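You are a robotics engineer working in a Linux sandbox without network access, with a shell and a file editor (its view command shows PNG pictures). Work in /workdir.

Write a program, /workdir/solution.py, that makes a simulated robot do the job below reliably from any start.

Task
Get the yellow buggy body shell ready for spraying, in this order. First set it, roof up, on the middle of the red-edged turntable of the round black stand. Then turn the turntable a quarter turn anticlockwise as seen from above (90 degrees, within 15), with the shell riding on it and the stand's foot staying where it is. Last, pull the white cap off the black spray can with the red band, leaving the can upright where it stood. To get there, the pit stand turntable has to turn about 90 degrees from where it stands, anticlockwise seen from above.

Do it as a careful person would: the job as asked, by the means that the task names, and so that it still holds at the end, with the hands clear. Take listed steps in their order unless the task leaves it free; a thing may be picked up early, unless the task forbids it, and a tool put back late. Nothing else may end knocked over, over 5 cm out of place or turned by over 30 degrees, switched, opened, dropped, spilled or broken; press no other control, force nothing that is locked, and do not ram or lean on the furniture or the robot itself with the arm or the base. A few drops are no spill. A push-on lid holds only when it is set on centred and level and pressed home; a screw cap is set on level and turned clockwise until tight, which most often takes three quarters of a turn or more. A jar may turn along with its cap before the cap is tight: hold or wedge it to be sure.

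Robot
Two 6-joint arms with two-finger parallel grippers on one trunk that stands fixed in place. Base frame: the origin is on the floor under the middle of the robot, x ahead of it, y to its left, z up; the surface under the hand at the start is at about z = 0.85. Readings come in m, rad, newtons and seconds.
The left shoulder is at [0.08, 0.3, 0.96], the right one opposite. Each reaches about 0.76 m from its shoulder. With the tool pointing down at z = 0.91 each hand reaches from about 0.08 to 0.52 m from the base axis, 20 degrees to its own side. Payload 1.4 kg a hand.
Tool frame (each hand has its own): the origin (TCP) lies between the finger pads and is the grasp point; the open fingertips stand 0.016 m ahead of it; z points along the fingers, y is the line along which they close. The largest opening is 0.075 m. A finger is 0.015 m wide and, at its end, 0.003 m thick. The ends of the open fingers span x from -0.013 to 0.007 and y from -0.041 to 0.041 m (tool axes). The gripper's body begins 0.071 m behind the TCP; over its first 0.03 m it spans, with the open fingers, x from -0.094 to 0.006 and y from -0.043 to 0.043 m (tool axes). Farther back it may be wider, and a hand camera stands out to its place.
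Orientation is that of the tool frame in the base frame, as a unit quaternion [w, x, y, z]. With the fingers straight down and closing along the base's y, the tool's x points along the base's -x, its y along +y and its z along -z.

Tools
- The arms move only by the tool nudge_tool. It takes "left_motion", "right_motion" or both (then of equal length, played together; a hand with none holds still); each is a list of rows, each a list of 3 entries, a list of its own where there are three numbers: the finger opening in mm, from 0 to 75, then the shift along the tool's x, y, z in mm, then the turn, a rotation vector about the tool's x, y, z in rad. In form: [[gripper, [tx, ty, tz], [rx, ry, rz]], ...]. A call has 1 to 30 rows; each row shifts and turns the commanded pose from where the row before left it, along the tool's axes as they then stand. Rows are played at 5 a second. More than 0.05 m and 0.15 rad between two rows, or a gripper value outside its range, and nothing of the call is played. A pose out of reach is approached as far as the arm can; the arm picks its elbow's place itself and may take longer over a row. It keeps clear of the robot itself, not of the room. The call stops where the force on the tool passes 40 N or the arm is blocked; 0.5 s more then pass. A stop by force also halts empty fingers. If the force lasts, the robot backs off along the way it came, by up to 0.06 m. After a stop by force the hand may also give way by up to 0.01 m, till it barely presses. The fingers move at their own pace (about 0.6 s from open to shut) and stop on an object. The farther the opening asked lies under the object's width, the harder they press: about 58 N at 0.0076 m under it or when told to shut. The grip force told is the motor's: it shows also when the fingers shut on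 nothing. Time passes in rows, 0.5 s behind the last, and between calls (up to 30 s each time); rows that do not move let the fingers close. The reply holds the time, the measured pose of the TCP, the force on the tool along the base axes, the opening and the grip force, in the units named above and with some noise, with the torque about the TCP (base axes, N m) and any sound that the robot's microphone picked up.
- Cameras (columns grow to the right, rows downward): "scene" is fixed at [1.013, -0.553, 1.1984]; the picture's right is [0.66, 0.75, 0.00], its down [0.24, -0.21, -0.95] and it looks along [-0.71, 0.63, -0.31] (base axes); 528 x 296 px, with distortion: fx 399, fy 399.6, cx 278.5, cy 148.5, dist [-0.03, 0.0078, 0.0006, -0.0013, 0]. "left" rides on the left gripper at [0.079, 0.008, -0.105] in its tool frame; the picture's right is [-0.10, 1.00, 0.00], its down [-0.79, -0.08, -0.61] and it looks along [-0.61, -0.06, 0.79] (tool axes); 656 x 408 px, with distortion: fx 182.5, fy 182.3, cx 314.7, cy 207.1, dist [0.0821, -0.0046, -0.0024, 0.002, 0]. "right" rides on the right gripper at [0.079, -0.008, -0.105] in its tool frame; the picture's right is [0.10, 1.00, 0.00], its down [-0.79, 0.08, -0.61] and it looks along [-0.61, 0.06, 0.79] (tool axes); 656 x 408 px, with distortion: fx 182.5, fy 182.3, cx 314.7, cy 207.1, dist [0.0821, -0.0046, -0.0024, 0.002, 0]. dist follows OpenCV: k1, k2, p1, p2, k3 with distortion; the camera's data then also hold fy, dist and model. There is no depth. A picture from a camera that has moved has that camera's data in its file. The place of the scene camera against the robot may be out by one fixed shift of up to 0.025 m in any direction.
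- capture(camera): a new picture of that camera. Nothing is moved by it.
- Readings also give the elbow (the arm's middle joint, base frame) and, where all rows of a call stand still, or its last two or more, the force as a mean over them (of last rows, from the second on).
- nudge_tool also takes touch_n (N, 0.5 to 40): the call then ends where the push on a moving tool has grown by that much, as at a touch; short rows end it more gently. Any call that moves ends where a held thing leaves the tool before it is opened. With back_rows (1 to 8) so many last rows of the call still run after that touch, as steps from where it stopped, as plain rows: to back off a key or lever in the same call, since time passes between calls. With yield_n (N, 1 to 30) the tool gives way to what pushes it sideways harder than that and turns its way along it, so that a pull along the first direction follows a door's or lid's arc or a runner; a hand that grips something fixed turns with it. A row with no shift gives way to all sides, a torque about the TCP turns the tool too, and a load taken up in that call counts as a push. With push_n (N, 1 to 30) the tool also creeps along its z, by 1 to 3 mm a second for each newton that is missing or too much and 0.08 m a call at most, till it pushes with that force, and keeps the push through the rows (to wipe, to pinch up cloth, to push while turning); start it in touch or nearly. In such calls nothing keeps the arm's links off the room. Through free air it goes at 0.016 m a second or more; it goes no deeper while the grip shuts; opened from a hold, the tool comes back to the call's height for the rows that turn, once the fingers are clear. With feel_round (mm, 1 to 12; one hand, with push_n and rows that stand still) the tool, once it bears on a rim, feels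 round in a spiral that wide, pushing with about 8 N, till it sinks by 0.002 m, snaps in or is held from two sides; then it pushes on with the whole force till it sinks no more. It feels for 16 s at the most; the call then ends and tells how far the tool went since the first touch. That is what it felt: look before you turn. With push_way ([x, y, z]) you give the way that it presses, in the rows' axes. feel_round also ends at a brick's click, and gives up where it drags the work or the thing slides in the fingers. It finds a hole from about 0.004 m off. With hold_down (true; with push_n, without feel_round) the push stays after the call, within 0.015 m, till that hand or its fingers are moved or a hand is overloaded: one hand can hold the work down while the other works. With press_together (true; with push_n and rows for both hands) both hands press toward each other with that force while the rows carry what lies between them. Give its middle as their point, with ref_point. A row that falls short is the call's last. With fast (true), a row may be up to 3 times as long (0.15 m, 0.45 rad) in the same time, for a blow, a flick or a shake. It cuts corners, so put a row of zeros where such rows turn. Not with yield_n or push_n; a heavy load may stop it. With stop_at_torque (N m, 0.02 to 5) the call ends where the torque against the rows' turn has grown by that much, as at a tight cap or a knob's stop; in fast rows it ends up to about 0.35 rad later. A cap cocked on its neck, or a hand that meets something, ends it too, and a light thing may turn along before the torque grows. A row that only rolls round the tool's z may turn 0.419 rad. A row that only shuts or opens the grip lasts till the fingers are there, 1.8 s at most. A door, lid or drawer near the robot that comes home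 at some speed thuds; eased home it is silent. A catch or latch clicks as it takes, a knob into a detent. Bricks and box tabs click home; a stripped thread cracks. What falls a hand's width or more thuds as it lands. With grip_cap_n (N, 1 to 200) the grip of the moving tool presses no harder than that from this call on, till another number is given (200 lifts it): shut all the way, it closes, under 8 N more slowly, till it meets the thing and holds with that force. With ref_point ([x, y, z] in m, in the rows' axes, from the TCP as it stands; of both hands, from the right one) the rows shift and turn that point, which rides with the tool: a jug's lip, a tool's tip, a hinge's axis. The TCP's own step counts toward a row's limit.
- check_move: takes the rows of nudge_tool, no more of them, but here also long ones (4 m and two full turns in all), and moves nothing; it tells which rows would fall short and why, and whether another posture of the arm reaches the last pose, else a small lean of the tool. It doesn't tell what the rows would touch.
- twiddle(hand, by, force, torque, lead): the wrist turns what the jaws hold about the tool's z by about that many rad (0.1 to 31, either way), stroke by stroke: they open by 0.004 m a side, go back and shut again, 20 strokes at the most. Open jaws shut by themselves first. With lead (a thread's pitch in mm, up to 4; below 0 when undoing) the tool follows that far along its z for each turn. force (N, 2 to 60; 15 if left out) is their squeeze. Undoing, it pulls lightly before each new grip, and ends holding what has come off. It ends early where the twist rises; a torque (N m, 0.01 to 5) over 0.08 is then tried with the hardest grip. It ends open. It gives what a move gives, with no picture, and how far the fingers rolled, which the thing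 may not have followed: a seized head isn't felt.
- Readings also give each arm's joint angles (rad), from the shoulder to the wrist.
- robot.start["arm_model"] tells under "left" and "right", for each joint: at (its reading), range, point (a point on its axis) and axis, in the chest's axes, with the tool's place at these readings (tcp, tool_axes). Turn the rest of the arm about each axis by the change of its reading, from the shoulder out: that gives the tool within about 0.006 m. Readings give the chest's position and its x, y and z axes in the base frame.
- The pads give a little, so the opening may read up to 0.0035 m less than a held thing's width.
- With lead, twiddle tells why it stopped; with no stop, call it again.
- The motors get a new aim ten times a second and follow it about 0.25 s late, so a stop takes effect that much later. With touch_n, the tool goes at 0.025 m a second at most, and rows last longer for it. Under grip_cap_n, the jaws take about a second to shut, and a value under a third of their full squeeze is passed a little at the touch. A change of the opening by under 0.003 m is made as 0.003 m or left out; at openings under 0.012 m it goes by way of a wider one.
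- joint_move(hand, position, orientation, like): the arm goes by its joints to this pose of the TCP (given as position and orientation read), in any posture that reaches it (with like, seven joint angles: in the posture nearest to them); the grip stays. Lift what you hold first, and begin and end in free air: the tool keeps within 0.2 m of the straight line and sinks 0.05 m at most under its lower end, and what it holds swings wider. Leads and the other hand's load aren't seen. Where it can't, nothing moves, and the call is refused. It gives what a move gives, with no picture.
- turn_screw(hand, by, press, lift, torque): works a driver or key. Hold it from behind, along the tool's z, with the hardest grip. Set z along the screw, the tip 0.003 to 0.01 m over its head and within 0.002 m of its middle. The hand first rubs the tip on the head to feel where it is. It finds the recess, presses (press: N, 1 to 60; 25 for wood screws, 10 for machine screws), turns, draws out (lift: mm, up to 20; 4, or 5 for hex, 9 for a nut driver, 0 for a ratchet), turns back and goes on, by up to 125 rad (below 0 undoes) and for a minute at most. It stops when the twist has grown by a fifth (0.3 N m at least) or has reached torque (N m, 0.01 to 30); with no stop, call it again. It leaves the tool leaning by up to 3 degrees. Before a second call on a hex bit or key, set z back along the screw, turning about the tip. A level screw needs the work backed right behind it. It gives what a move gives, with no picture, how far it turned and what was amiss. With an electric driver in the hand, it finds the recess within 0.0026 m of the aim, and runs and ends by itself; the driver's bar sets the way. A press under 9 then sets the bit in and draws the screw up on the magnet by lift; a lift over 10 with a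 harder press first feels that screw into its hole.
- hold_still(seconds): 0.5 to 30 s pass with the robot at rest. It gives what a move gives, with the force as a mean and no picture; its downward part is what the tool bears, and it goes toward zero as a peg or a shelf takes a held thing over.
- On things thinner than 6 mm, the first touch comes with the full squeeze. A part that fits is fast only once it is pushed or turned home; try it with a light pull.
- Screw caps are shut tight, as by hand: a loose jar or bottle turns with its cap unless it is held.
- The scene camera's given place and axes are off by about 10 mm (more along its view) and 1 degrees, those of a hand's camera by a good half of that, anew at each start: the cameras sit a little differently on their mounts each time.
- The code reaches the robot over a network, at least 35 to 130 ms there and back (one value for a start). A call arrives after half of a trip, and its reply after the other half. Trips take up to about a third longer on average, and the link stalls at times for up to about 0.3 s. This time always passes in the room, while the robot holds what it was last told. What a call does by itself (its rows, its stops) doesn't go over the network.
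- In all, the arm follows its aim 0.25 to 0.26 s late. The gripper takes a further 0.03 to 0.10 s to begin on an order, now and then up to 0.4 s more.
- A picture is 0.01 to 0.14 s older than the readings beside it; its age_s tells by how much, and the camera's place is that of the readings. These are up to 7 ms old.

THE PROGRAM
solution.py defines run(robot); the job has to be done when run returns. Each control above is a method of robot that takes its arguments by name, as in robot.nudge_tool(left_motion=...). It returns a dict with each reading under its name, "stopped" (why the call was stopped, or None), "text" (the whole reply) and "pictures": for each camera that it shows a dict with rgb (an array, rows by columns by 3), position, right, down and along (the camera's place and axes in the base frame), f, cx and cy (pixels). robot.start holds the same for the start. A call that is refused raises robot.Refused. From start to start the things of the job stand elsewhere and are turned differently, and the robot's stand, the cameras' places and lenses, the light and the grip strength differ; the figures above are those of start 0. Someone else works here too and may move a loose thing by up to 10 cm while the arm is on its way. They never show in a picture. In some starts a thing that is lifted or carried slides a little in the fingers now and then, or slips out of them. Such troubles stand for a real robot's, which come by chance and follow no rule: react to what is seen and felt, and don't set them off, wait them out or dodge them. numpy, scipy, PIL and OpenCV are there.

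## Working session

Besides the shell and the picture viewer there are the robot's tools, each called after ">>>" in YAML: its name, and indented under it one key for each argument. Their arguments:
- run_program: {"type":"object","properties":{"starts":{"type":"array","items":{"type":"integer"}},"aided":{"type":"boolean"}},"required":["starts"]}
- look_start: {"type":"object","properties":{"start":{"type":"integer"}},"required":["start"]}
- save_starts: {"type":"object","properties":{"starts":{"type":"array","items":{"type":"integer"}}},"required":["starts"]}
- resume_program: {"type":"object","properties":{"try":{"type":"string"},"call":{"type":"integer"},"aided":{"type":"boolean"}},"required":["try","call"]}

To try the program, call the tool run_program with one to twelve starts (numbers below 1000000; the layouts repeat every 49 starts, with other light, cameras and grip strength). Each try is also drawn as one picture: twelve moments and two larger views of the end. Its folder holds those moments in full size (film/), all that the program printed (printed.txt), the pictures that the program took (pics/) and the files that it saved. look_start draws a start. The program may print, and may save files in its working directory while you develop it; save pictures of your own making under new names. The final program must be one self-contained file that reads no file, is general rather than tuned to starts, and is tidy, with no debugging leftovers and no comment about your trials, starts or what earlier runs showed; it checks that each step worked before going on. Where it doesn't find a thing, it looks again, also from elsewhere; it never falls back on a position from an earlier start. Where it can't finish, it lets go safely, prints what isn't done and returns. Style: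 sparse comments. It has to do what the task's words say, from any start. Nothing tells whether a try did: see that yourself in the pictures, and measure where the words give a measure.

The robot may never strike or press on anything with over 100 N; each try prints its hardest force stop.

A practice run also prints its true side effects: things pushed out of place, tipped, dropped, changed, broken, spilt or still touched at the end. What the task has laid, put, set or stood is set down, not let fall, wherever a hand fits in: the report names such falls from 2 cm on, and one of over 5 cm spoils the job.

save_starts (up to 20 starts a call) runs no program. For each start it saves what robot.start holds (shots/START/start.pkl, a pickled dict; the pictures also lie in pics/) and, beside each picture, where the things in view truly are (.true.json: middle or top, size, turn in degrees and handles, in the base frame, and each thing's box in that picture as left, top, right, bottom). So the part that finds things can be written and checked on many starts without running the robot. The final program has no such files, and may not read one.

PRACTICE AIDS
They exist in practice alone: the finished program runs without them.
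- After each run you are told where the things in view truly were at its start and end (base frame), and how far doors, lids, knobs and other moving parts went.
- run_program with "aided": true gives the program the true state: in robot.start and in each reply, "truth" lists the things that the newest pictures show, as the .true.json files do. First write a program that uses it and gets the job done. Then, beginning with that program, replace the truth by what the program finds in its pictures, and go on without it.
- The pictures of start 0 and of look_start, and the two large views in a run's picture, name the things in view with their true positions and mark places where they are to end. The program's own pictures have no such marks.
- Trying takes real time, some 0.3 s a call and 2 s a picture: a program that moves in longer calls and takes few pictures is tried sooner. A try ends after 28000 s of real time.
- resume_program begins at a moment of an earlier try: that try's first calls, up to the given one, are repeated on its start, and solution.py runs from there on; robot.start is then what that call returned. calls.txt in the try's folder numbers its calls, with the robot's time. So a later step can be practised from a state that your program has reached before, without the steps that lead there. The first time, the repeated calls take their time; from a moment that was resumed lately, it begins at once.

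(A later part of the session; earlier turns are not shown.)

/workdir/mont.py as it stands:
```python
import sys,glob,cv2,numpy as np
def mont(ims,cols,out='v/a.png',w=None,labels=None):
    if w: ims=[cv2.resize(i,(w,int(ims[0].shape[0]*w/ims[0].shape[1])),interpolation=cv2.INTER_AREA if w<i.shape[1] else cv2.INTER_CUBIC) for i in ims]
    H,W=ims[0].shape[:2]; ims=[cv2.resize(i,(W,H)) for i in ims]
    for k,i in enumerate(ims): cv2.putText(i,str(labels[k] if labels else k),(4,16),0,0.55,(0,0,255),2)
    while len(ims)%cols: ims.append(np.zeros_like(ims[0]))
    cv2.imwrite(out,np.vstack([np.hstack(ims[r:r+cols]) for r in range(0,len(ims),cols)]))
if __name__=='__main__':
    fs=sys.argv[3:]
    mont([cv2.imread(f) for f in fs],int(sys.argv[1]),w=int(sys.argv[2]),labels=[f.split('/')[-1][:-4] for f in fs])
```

View /workdir/runs/060_start2019/film.png

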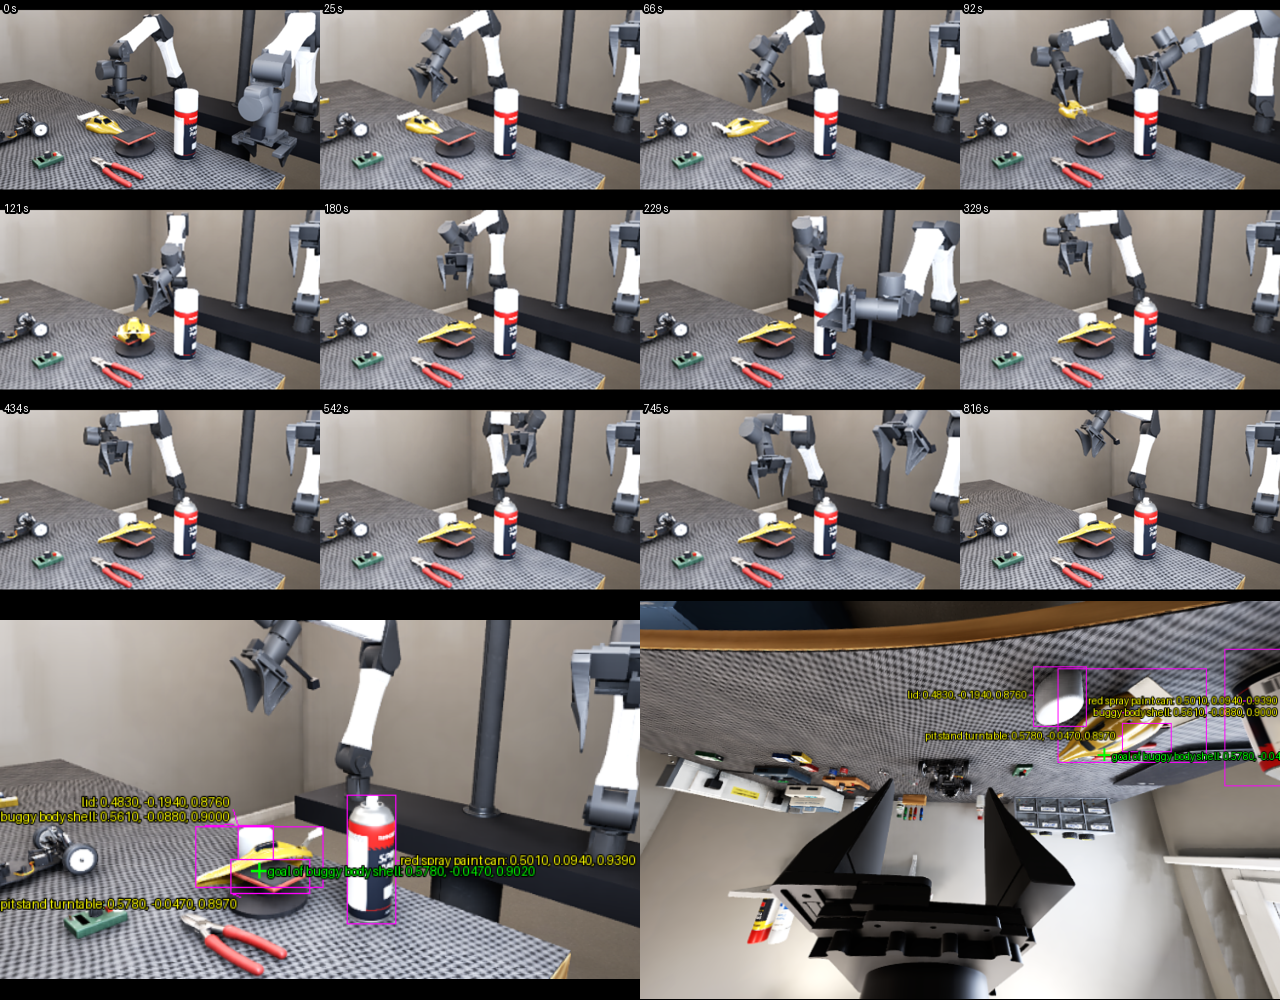

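View /workdir/v/a.png

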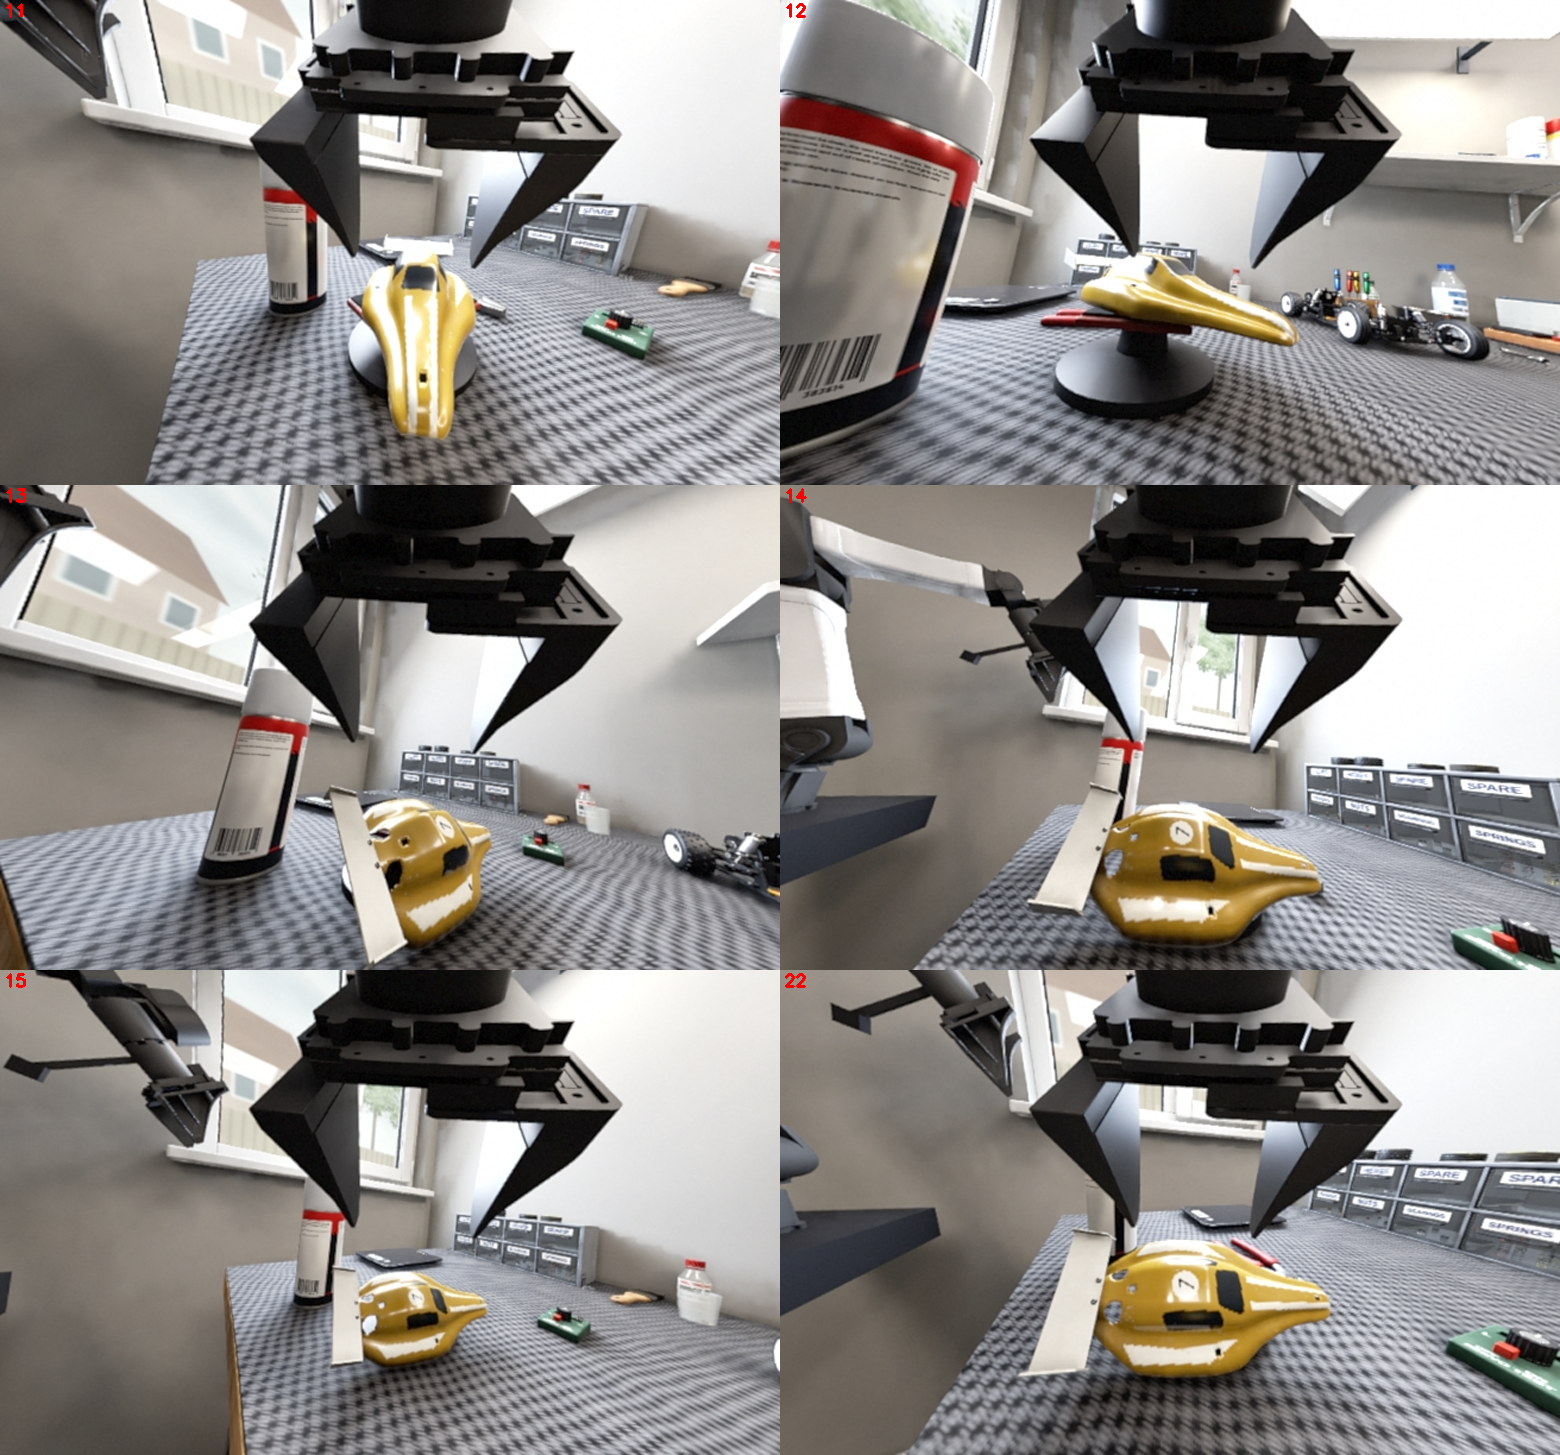

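```bash
cd /workdir && cat dev/dbg.py; cat mk.sh; sed -n 60,93p runs/060_start2019/calls.txt | cut -c1-200; cat dev/arm.py
```

```text
import pickle, time
np.set_printoptions(precision=4, suppress=True, linewidth=200)
_LOG = open('log.txt', 'w')
_SIGHTS, _TRUTH, PUSHLOG, _LAST = [], {}, False, [None]
def say(*a):
    print(*a, file=_LOG); _LOG.flush()
def st(A, tag=''):
    say(tag, A.side, 't', A.latest['time_s'], 'p', A.pose()[:3, 3], 'lead', ((A.command[:3, 3] - A.reading()[:3, 3]) * 1000).round(1), 'F', A.force(), 'op', A.opening(), A.latest['stopped'] or '')
def _note_truth(r):
    for a in r.get('truth', []): _TRUTH[a['name']] = a
def _look(self, calibrate=False):
    r = self.robot.capture(camera=self.side); _note_truth(r)
    s = self.sight(View(r['pictures'][self.side]), calibrate)
    import re
    _SIGHTS.append(dict(side=self.side, pose=s.pose, levelled=s.levelled, mount=self.mount, opening=self.opening(), reading=self.reading(), truth=dict(_TRUTH), t=self.latest['time_s']))
    pickle.dump(_SIGHTS, open('sights.pkl', 'wb')); _LOG.write(f'#{len(_SIGHTS) - 1} ')
    _LAST[0] = s
    return s
Arm.look = _look
def _tr(name):
    if name == 'shell' and 'buggy body shell' in _TRUTH:
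        t = _TRUTH['buggy body shell']; return np.array(t['centre']), t['yaw'] - 90, t['tilt']
    if name == 'stand' and 'pit stand turntable' in _TRUTH:
        t = _TRUTH['pit stand turntable']; return np.array(t['centre']), t['now'], 0
    if name == 'can' and 'red spray paint can' in _TRUTH:
        t = _TRUTH['red spray paint can']; return np.array(t['centre']), 0, t['tilt']
def dbg_spot(job, name, T):
    t = _tr(name)
    if T is None: say('  spot', name, 'MISS')
    else: say('  spot', name, T[:3, 3].round(4), round(np.degrees(yaw(T)), 1), '' if t is None else f'| err {(1000 * (T[:2, 3] - t[0][:2])).round(1)} {np.degrees(wrap(yaw(T) - np.radians(t[1]))):.1f} tilt {t[2]}')
def _aided(job): return 'truth' in job.robot.start
def dbg_watch(job, S, F, Q, share, counts):
    P = job.things['stand']; D = inv(S) @ shifted(F, (P - Q)[:3, 3] * [1, 1, 0]); t, u = _tr('shell'), _tr('stand')
    true = '' if t is None else f'| true {(1000 * (apply(inv(S), t[0] + (P[:3, 3] - u[0]) * [1, 1, 0]) - [0, 0, .022])).round(1)} tilt {t[2]} yaw {np.degrees(wrap(np.radians(t[1]) - yaw(S))):.1f}'
    say('  watch op', job.right.opening(), 'share', round(share, 2), counts.tolist(), 'stand', (1000 * (Q - P)[:2, 3]).round(1), 'miss', (1000 * D[:3, 3]).round(1), np.degrees(rotvec(D[:3, :3])).round(1), true)
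def dbg_offset(job):
    a, b = _tr('shell'), _tr('stand')
    if a and b: say('TRUE OFFSET', (1000 * rotz(-np.radians(a[1])) @ (b[0] - a[0]))[:2].round(1), 'rel', round((a[1] - b[1]) % 180), 'tilt', a[2])
def dbg_push(job, arm, T):
    say('  push err', (1000 * (arm.pose() - T)[:3, 3]).round(1), 'F', arm.force(), 'finger at', np.degrees(np.arctan2(*(T - job.things['stand'])[1::-1, 3])).round(1))
    if _aided(job) and PUSHLOG: _note_truth(job.robot.capture(camera='scene')); say('      plate', _tr('stand')[:2])
def dbg_can(job):
    if _aided(job):
        _note_truth(job.robot.capture(camera='scene'))
        say('  truth', [(_TRUTH[n]['centre'], _TRUTH[n]['tilt']) for n in ('red spray paint can', 'lid') if n in _TRUTH])
_DUMPS = [0]
def dbg_dump(job):
    _DUMPS[0] += 1; say('DUMP', _DUMPS[0])
    z = {a.side: {k: a.__dict__[k] for k in ('offsets', 'shift', 'clues', 'spread', 'mount', 'command')} for a in (job.left, job.right)}
    z.update(bench={k: job.bench.__dict__[k] for k in ('things', 'eyes', 'bare', 'left_end')}, latest={k: v for k, v in job.left.latest.items() if k != 'pictures'}, can_home=job.can_home)
    pickle.dump(z, open(f'dump_{_DUMPS[0]}.pkl', 'wb'))
_send = Arm.send
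SENDLOG = False
def _logged_send(self, commands, *a, **k):
    r = _send(self, commands, *a, **k)
    notes = [l for l in self.latest['text'].split('\n') if not l.startswith(('time_s', 'left_', 'right_', 'chest', 'left joints', 'right joints', 'stops so far'))]
    lag = apart(self.command, self.reading())
    if notes or SENDLOG or lag[0] > 0.04: say('   SEND', self.side, self.latest['time_s'], 'lead', ((self.command - self.reading())[:3, 3] * 1000).round(1), round(lag[1], 3), '|', ' / '.join(notes)[:300])
    return r
Arm.send = _logged_send
def dbg_drop(job, high, over): pass
#!/bin/bash
cd /workdir
{ printf 'import re\nfrom copy import copy\nfrom functools import cached_property, partial\nfrom itertools import product, takewhile\nimport cv2\nfrom scipy.spatial.distance import cdist\nfrom scipy.ndimage import binary_fill_holes, gaussian_filter1d\nfrom scipy.spatial import cKDTree\n'; for f in kin cam weave edges hand body things arm bench plan dbg "$@"; do cat dev/$f.py; printf '\n\n'; done; } > solution.py
python3 -m py_compile solution.py
60 104.5 s nudge_tool
61 105.9 s nudge_tool
62 110.1 s nudge_tool
63 112.3 s nudge_tool
64 112.4 s capture
65 121.2 s nudge_tool
66 121.3 s capture
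67 122.9 s nudge_tool
68 124.1 s nudge_tool
69 125.4 s nudge_tool
70 126.2 s nudge_tool
71 127.0 s nudge_tool
72 128.4 s nudge_tool
73 129.3 s nudge_tool
74 130.9 s nudge_tool
75 132.1 s nudge_tool
76 133.8 s nudge_tool
77 134.8 s nudge_tool
78 136.4 s nudge_tool
79 137.2 s nudge_tool
80 138.7 s nudge_tool
81 139.5 s nudge_tool
82 141.1 s nudge_tool
83 141.9 s nudge_tool
84 143.2 s nudge_tool
85 144.0 s nudge_tool
86 145.0 s nudge_tool
87 145.8 s nudge_tool
88 147.3 s nudge_tool
89 149.2 s nudge_tool
90 150.8 s nudge_tool
91 153.6 s nudge_tool
92 153.7 s capture
93 170.3 s nudge_tool
class Failed(Exception):
    pass


def read_pose(reply, side):
    w, x, y, z = reply[side + "_orientation"]
    return frame(Rotation.from_quat([x, y, z, w]).as_matrix(), reply[side + "_position"])


def between(A, B, u):
    return frame(A[:3, :3] @ rot(u * rotvec(A[:3, :3].T @ B[:3, :3])), A[:3, 3] + u * (B[:3, 3] - A[:3, 3]))


def apart(A, B):
    return np.linalg.norm(A[:3, 3] - B[:3, 3]), np.linalg.norm(rotvec(A[:3, :3].T @ B[:3, :3]))


def spaced(A, B, step, turn):
    d, a = apart(A, B)
    n = max(1, int(np.ceil(max(d / step, a / turn) - 1e-6)))
    return [between(A, B, i / n) for i in range(1, n + 1)]


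def aim(p, tilt, heading):
    """Tool pose at p, leaning outward from straight down by tilt toward heading."""
    s, c = np.sin(tilt), np.cos(tilt)
    return frame(rotz(heading) @ np.array([[-c, 0, s], [0, 1, 0], [-s, 0, -c]]), p)


def tilt_of(T):
    return np.arccos(-T[2, 2])


def heading_of(T):
    return np.arctan2(-T[0, 1], T[1, 1])


def backed(T, distance):
    return shifted(T, -distance * T[:3, 2])


def raised(T, height):
    return shifted(T, height * UP)


# How far the joints' readings and the arm's height may be out; and the height and turn that the mat shows.
READING_SPREAD = np.r_[np.radians([0.8, 0.6, 0.01, 0.3, 2.0, 1.5, 3.4]), 0.002]
LEVEL_SPREAD = np.r_[0.0016, np.radians([0.3, 0.3, 0.3])]


class Arm:
    """One arm. Its poses are true ones: the readings, put right by what its camera has seen of the mat."""

    def __init__(self, robot, side, latest):
        self.robot, self.side, self.latest, self.other = robot, side, latest, None
        start = robot.start
        self.kin = Kinematics(start["arm_model"][side], frame(np.array(start["chest axes"]).T, start["chest position"]))
        self.command = self.reading()
        self.grip = min(75.0, 1000 * self.opening() + 1)
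        self.offsets, self.shift = np.zeros(7), np.zeros(3)
        self.clues, self.spread = [], np.diag(READING_SPREAD ** 2)
        self.lens = View(start["pictures"][side])
        self.given_mount = inv(self.reading()) @ self.lens.pose
        self.shots, self.fell_short = [], False
        self.dbg_miss = np.zeros(4)
        self.first_sight = self.sight(self.lens)

    def reading(self):
        return read_pose(self.latest, self.side)

    def opening(self):
        return self.latest[self.side + "_opening"]

    def force(self):
        return np.array(self.latest[self.side + "_force"])

    def pose(self):
        return shifted(self.kin.turned(self.reading(), self.offsets), self.shift)

    def as_read(self, T):
        return self.kin.turned(shifted(T, -self.shift), -self.offsets)

    def joints(self, T):
        return self.kin.solve(shifted(T, -self.shift))[0]

    def room(self, T):
        return self.kin.solve(shifted(T, -self.shift), self.offsets)[1]

    def reaching(self, T, most=0.15):
        """The pose T, leaning outward by as much more as it takes to reach it."""
        leaning = (T @ frame(rot([0, -a, 0])) for a in np.arange(0, most + 0.001, 0.015))
        return next((U for U in leaning if self.room(U) > 0.1), T)

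    def outward(self, p):
        return np.arctan2(*(p - self.kin.base)[1::-1])

    def balls(self, T, opening):
        return np.vstack([hand_balls(T, opening), arm_balls(self.kin.links(self.joints(T))[0] + self.shift)])

    def hidden(self, opening):
        return cv2.dilate(paint(self.lens, hand_parts(opening), self.mount), np.ones((7, 7)))

    def sight(self, view, calibrate=True):
        if calibrate and len(self.shots) < 6:
            self.shots.append((view, self.opening()))
            self.mount = fit_mount(self.shots, self.given_mount)[0]
        camera, area = level(view, self.pose() @ self.mount)
        agrees = area > 0.006 and self.learn(camera, min(area / 0.02, 1))
        pose = self.pose() @ self.mount
        if agrees and area > 0.011:
            pose = frame(camera[:3, :3], [*pose[:2, 3], camera[2, 3]])
        self.dbg = (area, agrees)
        return Sight(view, pose, self.hidden(self.opening()), agrees and area > 0.011)

    def learn(self, camera, weight):
        """Fits the errors of the readings to this camera pose and to earlier ones; tells whether it agrees with them."""
        def miss(x):
            C = raised(self.kin.turned(self.reading(), x[:7]), x[7]) @ self.mount
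            return weight * np.r_[camera[2, 3] - C[2, 3], rotvec(camera[:3, :3] @ C[:3, :3].T)] / LEVEL_SPREAD

        x, before = np.r_[self.offsets, self.shift[2]], self.pose()
        J = np.column_stack([(miss(x) - miss(x + 1e-5 * e)) / 1e-5 for e in np.eye(8)])
        self.dbg_miss = miss(x) / weight * LEVEL_SPREAD
        surprise = miss(x) @ np.linalg.solve(J @ self.spread @ J.T + np.eye(4), miss(x))
        self.clues = self.clues[-14:] + [np.column_stack([J, miss(x) + J @ x])]
        clues = np.array(self.clues)
        for k in range(4):
            misfit = ((clues @ np.r_[x, -1]) ** 2).sum(1)
            misfit[-1] = misfit[-1] if k else surprise
            trust = 1 / (1 + misfit / 40) ** 2
            N = np.einsum("n,nai,naj->ij", trust * np.r_[np.ones(len(clues) - 1), 3], clues, clues)
            self.spread = np.linalg.inv(N[:8, :8] + np.diag(READING_SPREAD ** -2))
            x = self.spread @ N[:8, 8]
        self.offsets, self.shift[2] = x[:7], x[7]
        self.shift[:2] += (before - self.pose())[:2, 3]
        return trust[-1] > 0.4

    def look(self, calibrate=False):
        return self.sight(View(self.robot.capture(camera=self.side)["pictures"][self.side]), calibrate)

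    def send(self, commands, step=0.02, turn=0.08, rest=0, **options):
        """Moves the commanded pose through these poses; gives the reason if the arm was stopped."""
        poses = [self.command]
        for T in commands:
            poses += spaced(poses[-1], T, step, turn)
        steps = [inv(A) @ B for A, B in zip(poses, poses[1:])] + [np.eye(4)] * rest
        rows = [[float(self.grip), (1000 * D[:3, 3]).tolist(), rotvec(D[:3, :3]).tolist()] for D in steps]
        self.command = poses[-1]
        for i in range(0, len(rows), 30):
            self.latest.update(self.robot.nudge_tool(**{self.side + "_motion": rows[i:i + 30]}, **options))
            # A row that falls short ends the call, and the command stays where the arm could get to.
            short = re.search(r"out of reach.*?\(row (\d+):.*?short by ([\d.]+) m", self.latest["text"])
            self.fell_short = bool(short)
            if short:
                A, B = (poses[min(i + int(short[1]) - k, len(poses) - 1)] for k in (0, 1))
                self.command = between(A, B, min(float(short[2]) / max(apart(A, B)[0], 1e-4), 1))
            if self.latest["stopped"]:
                self.command, self.other.command = self.reading(), self.other.reading()
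            if short or self.latest["stopped"]:
                break
        return self.latest["stopped"]

    def go(self, *path, **options):
        return self.send([self.as_read(T) for T in path], **options)

    def push_on(self, *path, **options):
        """Like go, but keeps the lead that the command has over the hand, as soft joints need."""
        R = self.reading()
        lead_p, lead_R = self.command[:3, 3] - R[:3, 3], self.command[:3, :3] @ R[:3, :3].T
        lead_p *= 0.025 / max(np.linalg.norm(lead_p), 0.025)
        return self.send([frame(lead_R @ G[:3, :3], G[:3, 3] + lead_p) for G in map(self.as_read, path)], **options)

    def settle(self, T, within=0.0015, tries=4):
        for _ in range(tries):
            d, a = apart(self.pose(), T)
            if d < within and a < 0.02 or self.push_on(T, step=0.008) or self.fell_short:
                break
        return apart(self.pose(), T)[0]

    def bearing(self, R, force, lead):
        """The command that exerts this force at the read pose R, or as much of it as this lead gives."""
        return self.kin.bearing(R, force * min(1, lead / apart(R, self.kin.bearing(R, force))[0]))

    def fingers(self, width, rest=2, **options):
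        self.grip = width
        self.send([], rest=rest, **options)
        return self.opening()
```

```bash
cd /workdir && cat > solution.py <<'EOF'
import numpy as np
def run(robot):
    s = robot.start
    print('pos', s['right_position'], s['right_opening'])
    robot.capture(camera='right')
    r = robot.capture(camera='scene')
    for t in r['truth']:
        if t['name'] in ('buggy body shell', 'pit stand turntable', 'red spray paint can'): print(t['name'], t['centre'], t.get('yaw'), t.get('tilt'), t.get('now'))
EOF
```

```text
(no output)
```

>>> resume_program:
  try: "060_start2019"
  call: 75
  aided: true

```text
start 2019: the program ran to its end; ended at 132 s after 2 calls; force stops 0; side effects: shell tipped; shell is still touched; picture: runs/061_start2019/film.png
truly, at the start (base frame, m): buggy body shell middle [0.544, -0.255, 0.872], turned -172.0 degrees; pit stand top top [0.57, -0.05, 0.902], turned -90.0 degrees; pit stand turntable middle [0.57, -0.05, 0.897], turned to -0.0 degrees (shut 0.0, open 360.0); red spray paint can middle [0.501, 0.094, 0.939], turned -168.0 degrees; lid middle [0.501, 0.094, 1.023], turned -168.0 degrees; pit stand middle [0.57, -0.05, 0.871], turned -90.0 degrees; kitchen scale tare button middle [0.704, 0.185, 0.869], slid to -0.0 (shut 0.0, open 0.002); ribbed front wheel middle [0.738, -0.352, 0.877], turned -3.0 degrees; front suspension arm middle [0.736, -0.386, 0.875], turned to -0.1 degrees (shut -2.0, open 11.0); front suspension arm middle [0.738, -0.463, 0.875], turned to -0.1 degrees (shut -2.0, open 11.0); steering bellcrank middle [0.764, -0.414, 0.872], turned to -0.0 degrees (shut -25.0, open 25.0); steering bellcrank middle [0.765, -0.434, 0.872], turned to -0.0 degrees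 (shut -25.0, open 25.0); tie rod middle [0.755, -0.468, 0.877], slid to -0.0 (shut -0.007, open 0.007); kitchen scale middle [0.79, 0.24, 0.859], turned -90.0 degrees; pliers middle [0.688, 0.008, 0.858], turned -84.0 degrees; ribbed front wheel middle [0.74, -0.5, 0.877], turned 0.0 degrees
truly, at the end (base frame, m): buggy body shell middle [0.534, -0.046, 0.901], turned 14.0 degrees; pit stand top top [0.577, -0.047, 0.902], turned -65.0 degrees; pit stand turntable middle [0.577, -0.047, 0.897], turned to 23.4 degrees (shut 0.0, open 360.0); red spray paint can middle [0.501, 0.094, 0.939], turned -168.0 degrees; pit stand middle [0.577, -0.047, 0.871], turned -88.0 degrees; pliers middle [0.688, 0.008, 0.858], turned -84.0 degrees; lid middle [0.501, 0.094, 1.023], turned -168.0 degrees; servo tester switch middle [0.772, -0.161, 0.868], slid to 0.0 (shut 0.0, open 0.008); servo tester knob middle [0.789, -0.165, 0.872], turned to -0.0 degrees (shut -70.0, open 70.0); servo tester middle [0.79, -0.165, 0.86], turned -90.0 degrees; kitchen scale tare button middle [0.704, 0.185, 0.869], slid to -0.0 (shut 0.0, open 0.002); wheel nut middle [0.738, -0.343, 0.878], turned -3.0 degrees; ribbed front wheel middle [0.738, -0.352, 0.877], turned -3.0 degrees; front suspension arm middle [0.736, -0.386, 0.875], turned to -0.1 degrees (shut -2.0, open 11.0); tie rod middle [0.752, -0.381, 0.877], slid to -0.0 (shut -0.007, open 0.007); steering bellcrank middle [0.764, -0.414, 0.872], turned to -0.0 degrees (shut -25.0, open 25.0)
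truly, parts that move: pit stand turntable turns from 0 (shut) to 360 (open) degrees: -0 at the start, -0 to 23.4 on the way, 23.4 at the end; kitchen scale tare button slides from 0 (shut) to 2 (open) mm: -0 at the start, -0 to -0 on the way, -0 at the end; front suspension arm turns from -2 (shut) to 11 (open) degrees: -0.1 at the start, -0.1 to -0.1 on the way, -0.1 at the end; front suspension arm turns from -2 (shut) to 11 (open) degrees: -0.1 at the start, -0.1 to -0.1 on the way, -0.1 at the end; steering bellcrank turns from -25 (shut) to 25 (open) degrees: -0 at the start, -0 to -0 on the way, -0 at the end; steering bellcrank turns from -25 (shut) to 25 (open) degrees: -0 at the start, -0 to -0 on the way, -0 at the end; tie rod slides from -7 (shut) to 7 (open) mm: -0 at the start, -0 to -0 on the way, -0 at the end; servo tester switch slides from 0 (shut) to 8 (open) mm: 0 at the start, 0 to 0 on the way, 0 at the end
pos [0.519, -0.0892, 0.898] 0.0
buggy body shell [0.534, -0.046, 0.901] 14.0 38 None
pit stand turntable [0.577, -0.047, 0.897] None None 23.4
red spray paint can [0.501, 0.094, 0.939] -168.0 0 None
```

>>> resume_program:
  try: "060_start2019"
  call: 71
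  aided: true

```text
start 2019: the program ran to its end; ended at 127 s after 2 calls; force stops 0; side effects: shell is still touched; picture: runs/062_start2019/film.png
truly, at the start (base frame, m): buggy body shell middle [0.544, -0.255, 0.872], turned -172.0 degrees; pit stand top top [0.57, -0.05, 0.902], turned -90.0 degrees; pit stand turntable middle [0.57, -0.05, 0.897], turned to -0.0 degrees (shut 0.0, open 360.0); red spray paint can middle [0.501, 0.094, 0.939], turned -168.0 degrees; lid middle [0.501, 0.094, 1.023], turned -168.0 degrees; pit stand middle [0.57, -0.05, 0.871], turned -90.0 degrees; kitchen scale tare button middle [0.704, 0.185, 0.869], slid to -0.0 (shut 0.0, open 0.002); ribbed front wheel middle [0.738, -0.352, 0.877], turned -3.0 degrees; front suspension arm middle [0.736, -0.386, 0.875], turned to -0.1 degrees (shut -2.0, open 11.0); front suspension arm middle [0.738, -0.463, 0.875], turned to -0.1 degrees (shut -2.0, open 11.0); steering bellcrank middle [0.764, -0.414, 0.872], turned to -0.0 degrees (shut -25.0, open 25.0); steering bellcrank middle [0.765, -0.434, 0.872], turned to -0.0 degrees (shut -25.0, open 25.0); tie rod middle [0.755, -0.468, 0.877], slid to -0.0 (shut -0.007, open 0.007); kitchen scale middle [0.79, 0.24, 0.859], turned -90.0 degrees; pliers middle [0.688, 0.008, 0.858], turned -84.0 degrees; ribbed front wheel middle [0.74, -0.5, 0.877], turned 0.0 degrees
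truly, at the end (base frame, m): buggy body shell middle [0.527, -0.05, 0.9], turned 3.0 degrees; pit stand top top [0.57, -0.05, 0.902], turned -86.0 degrees; pit stand turntable middle [0.57, -0.05, 0.897], turned to 4.4 degrees (shut 0.0, open 360.0); red spray paint can middle [0.501, 0.094, 0.939], turned -168.0 degrees; pit stand middle [0.57, -0.05, 0.871], turned -90.0 degrees; pliers middle [0.688, 0.008, 0.858], turned -84.0 degrees; lid middle [0.501, 0.094, 1.023], turned -168.0 degrees; servo tester switch middle [0.772, -0.161, 0.868], slid to 0.0 (shut 0.0, open 0.008); servo tester knob middle [0.789, -0.165, 0.872], turned to -0.0 degrees (shut -70.0, open 70.0); servo tester middle [0.79, -0.165, 0.86], turned -90.0 degrees; kitchen scale tare button middle [0.704, 0.185, 0.869], slid to -0.0 (shut 0.0, open 0.002); ribbed front wheel middle [0.738, -0.352, 0.877], turned -3.0 degrees; front suspension arm middle [0.736, -0.386, 0.875], turned to -0.1 degrees (shut -2.0, open 11.0); steering bellcrank middle [0.764, -0.414, 0.872], turned to -0.0 degrees (shut -25.0, open 25.0); servo lead middle [0.813, -0.384, 0.872]; kitchen scale middle [0.79, 0.24, 0.859], turned -90.0 degrees
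truly, parts that move: pit stand turntable turns from 0 (shut) to 360 (open) degrees: -0 at the start, -0 to 4.4 on the way, 4.4 at the end; kitchen scale tare button slides from 0 (shut) to 2 (open) mm: -0 at the start, -0 to -0 on the way, -0 at the end; front suspension arm turns from -2 (shut) to 11 (open) degrees: -0.1 at the start, -0.1 to -0.1 on the way, -0.1 at the end; front suspension arm turns from -2 (shut) to 11 (open) degrees: -0.1 at the start, -0.1 to -0.1 on the way, -0.1 at the end; steering bellcrank turns from -25 (shut) to 25 (open) degrees: -0 at the start, -0 to -0 on the way, -0 at the end; steering bellcrank turns from -25 (shut) to 25 (open) degrees: -0 at the start, -0 to -0 on the way, -0 at the end; tie rod slides from -7 (shut) to 7 (open) mm: -0 at the start, -0 to -0 on the way, -0 at the end; servo tester switch slides from 0 (shut) to 8 (open) mm: 0 at the start, 0 to 0 on the way, 0 at the end
pos [0.4982, -0.0857, 0.8869] 0.0
buggy body shell [0.527, -0.05, 0.9] 3.0 35 None
pit stand turntable [0.57, -0.05, 0.897] None None 4.4
red spray paint can [0.501, 0.094, 0.939] -168.0 0 None
```

>>> resume_program:
  try: "060_start2019"
  call: 69
  aided: true

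```text
start 2019: the program ran to its end; ended at 126 s after 2 calls; force stops 0; side effects: shell is still touched; picture: runs/063_start2019/film.png
truly, at the start (base frame, m): buggy body shell middle [0.544, -0.255, 0.872], turned -172.0 degrees; pit stand top top [0.57, -0.05, 0.902], turned -90.0 degrees; pit stand turntable middle [0.57, -0.05, 0.897], turned to -0.0 degrees (shut 0.0, open 360.0); red spray paint can middle [0.501, 0.094, 0.939], turned -168.0 degrees; lid middle [0.501, 0.094, 1.023], turned -168.0 degrees; pit stand middle [0.57, -0.05, 0.871], turned -90.0 degrees; kitchen scale tare button middle [0.704, 0.185, 0.869], slid to -0.0 (shut 0.0, open 0.002); ribbed front wheel middle [0.738, -0.352, 0.877], turned -3.0 degrees; front suspension arm middle [0.736, -0.386, 0.875], turned to -0.1 degrees (shut -2.0, open 11.0); front suspension arm middle [0.738, -0.463, 0.875], turned to -0.1 degrees (shut -2.0, open 11.0); steering bellcrank middle [0.764, -0.414, 0.872], turned to -0.0 degrees (shut -25.0, open 25.0); steering bellcrank middle [0.765, -0.434, 0.872], turned to -0.0 degrees (shut -25.0, open 25.0); tie rod middle [0.755, -0.468, 0.877], slid to -0.0 (shut -0.007, open 0.007); kitchen scale middle [0.79, 0.24, 0.859], turned -90.0 degrees; pliers middle [0.688, 0.008, 0.858], turned -84.0 degrees; ribbed front wheel middle [0.74, -0.5, 0.877], turned 0.0 degrees
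truly, at the end (base frame, m): buggy body shell middle [0.535, -0.065, 0.938], turned -39.0 degrees; pit stand top top [0.57, -0.05, 0.902], turned -88.0 degrees; pit stand turntable middle [0.57, -0.05, 0.897], turned to 1.6 degrees (shut 0.0, open 360.0); red spray paint can middle [0.501, 0.094, 0.939], turned -168.0 degrees; pit stand middle [0.57, -0.05, 0.871], turned -90.0 degrees; pliers middle [0.688, 0.008, 0.858], turned -84.0 degrees; lid middle [0.501, 0.094, 1.023], turned -168.0 degrees; servo tester switch middle [0.772, -0.161, 0.868], slid to 0.0 (shut 0.0, open 0.008); servo tester knob middle [0.789, -0.165, 0.872], turned to -0.0 degrees (shut -70.0, open 70.0); servo tester middle [0.79, -0.165, 0.86], turned -90.0 degrees; kitchen scale tare button middle [0.704, 0.185, 0.869], slid to -0.0 (shut 0.0, open 0.002); ribbed front wheel middle [0.738, -0.352, 0.877], turned -3.0 degrees; front suspension arm middle [0.736, -0.386, 0.875], turned to -0.1 degrees (shut -2.0, open 11.0); steering bellcrank middle [0.764, -0.414, 0.872], turned to -0.0 degrees (shut -25.0, open 25.0); servo lead middle [0.813, -0.384, 0.872]; kitchen scale middle [0.79, 0.24, 0.859], turned -90.0 degrees
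truly, parts that move: pit stand turntable turns from 0 (shut) to 360 (open) degrees: -0 at the start, -0 to 1.6 on the way, 1.6 at the end; kitchen scale tare button slides from 0 (shut) to 2 (open) mm: -0 at the start, -0 to -0 on the way, -0 at the end; front suspension arm turns from -2 (shut) to 11 (open) degrees: -0.1 at the start, -0.1 to -0.1 on the way, -0.1 at the end; front suspension arm turns from -2 (shut) to 11 (open) degrees: -0.1 at the start, -0.1 to -0.1 on the way, -0.1 at the end; steering bellcrank turns from -25 (shut) to 25 (open) degrees: -0 at the start, -0 to -0 on the way, -0 at the end; steering bellcrank turns from -25 (shut) to 25 (open) degrees: -0 at the start, -0 to -0 on the way, -0 at the end; tie rod slides from -7 (shut) to 7 (open) mm: -0 at the start, -0 to -0 on the way, -0 at the end; servo tester switch slides from 0 (shut) to 8 (open) mm: 0 at the start, 0 to 0 on the way, 0 at the end
pos [0.5004, -0.0859, 0.8968] 0.0
buggy body shell [0.535, -0.065, 0.938] -39.0 43 None
pit stand turntable [0.57, -0.05, 0.897] None None 1.6
red spray paint can [0.501, 0.094, 0.939] -168.0 0 None
```

```bash
cd /workdir && export OMP_NUM_THREADS=1 && ls runs/063_start2019/pics | tail; python - <<'EOF'
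exec(open('dev/base.py').read())
ims=[]
for r in ('063','062'):
    fs=sorted(glob.glob(f'runs/{r}_start2019/pics/*right.png')); ims.append(cv2.imread(fs[-1])[::-1,::-1].copy())
    fs=sorted(glob.glob(f'runs/{r}_start2019/pics/*scene.png')); ims.append(cv2.resize(cv2.imread(fs[-1])[60:260,120:440],None,fx=2,fy=2))
mont(ims,2,labels=['69','69','71','71'],w=700)
EOF
```

```text
089_right.json
089_right.png
090_scene.json
090_scene.png
```

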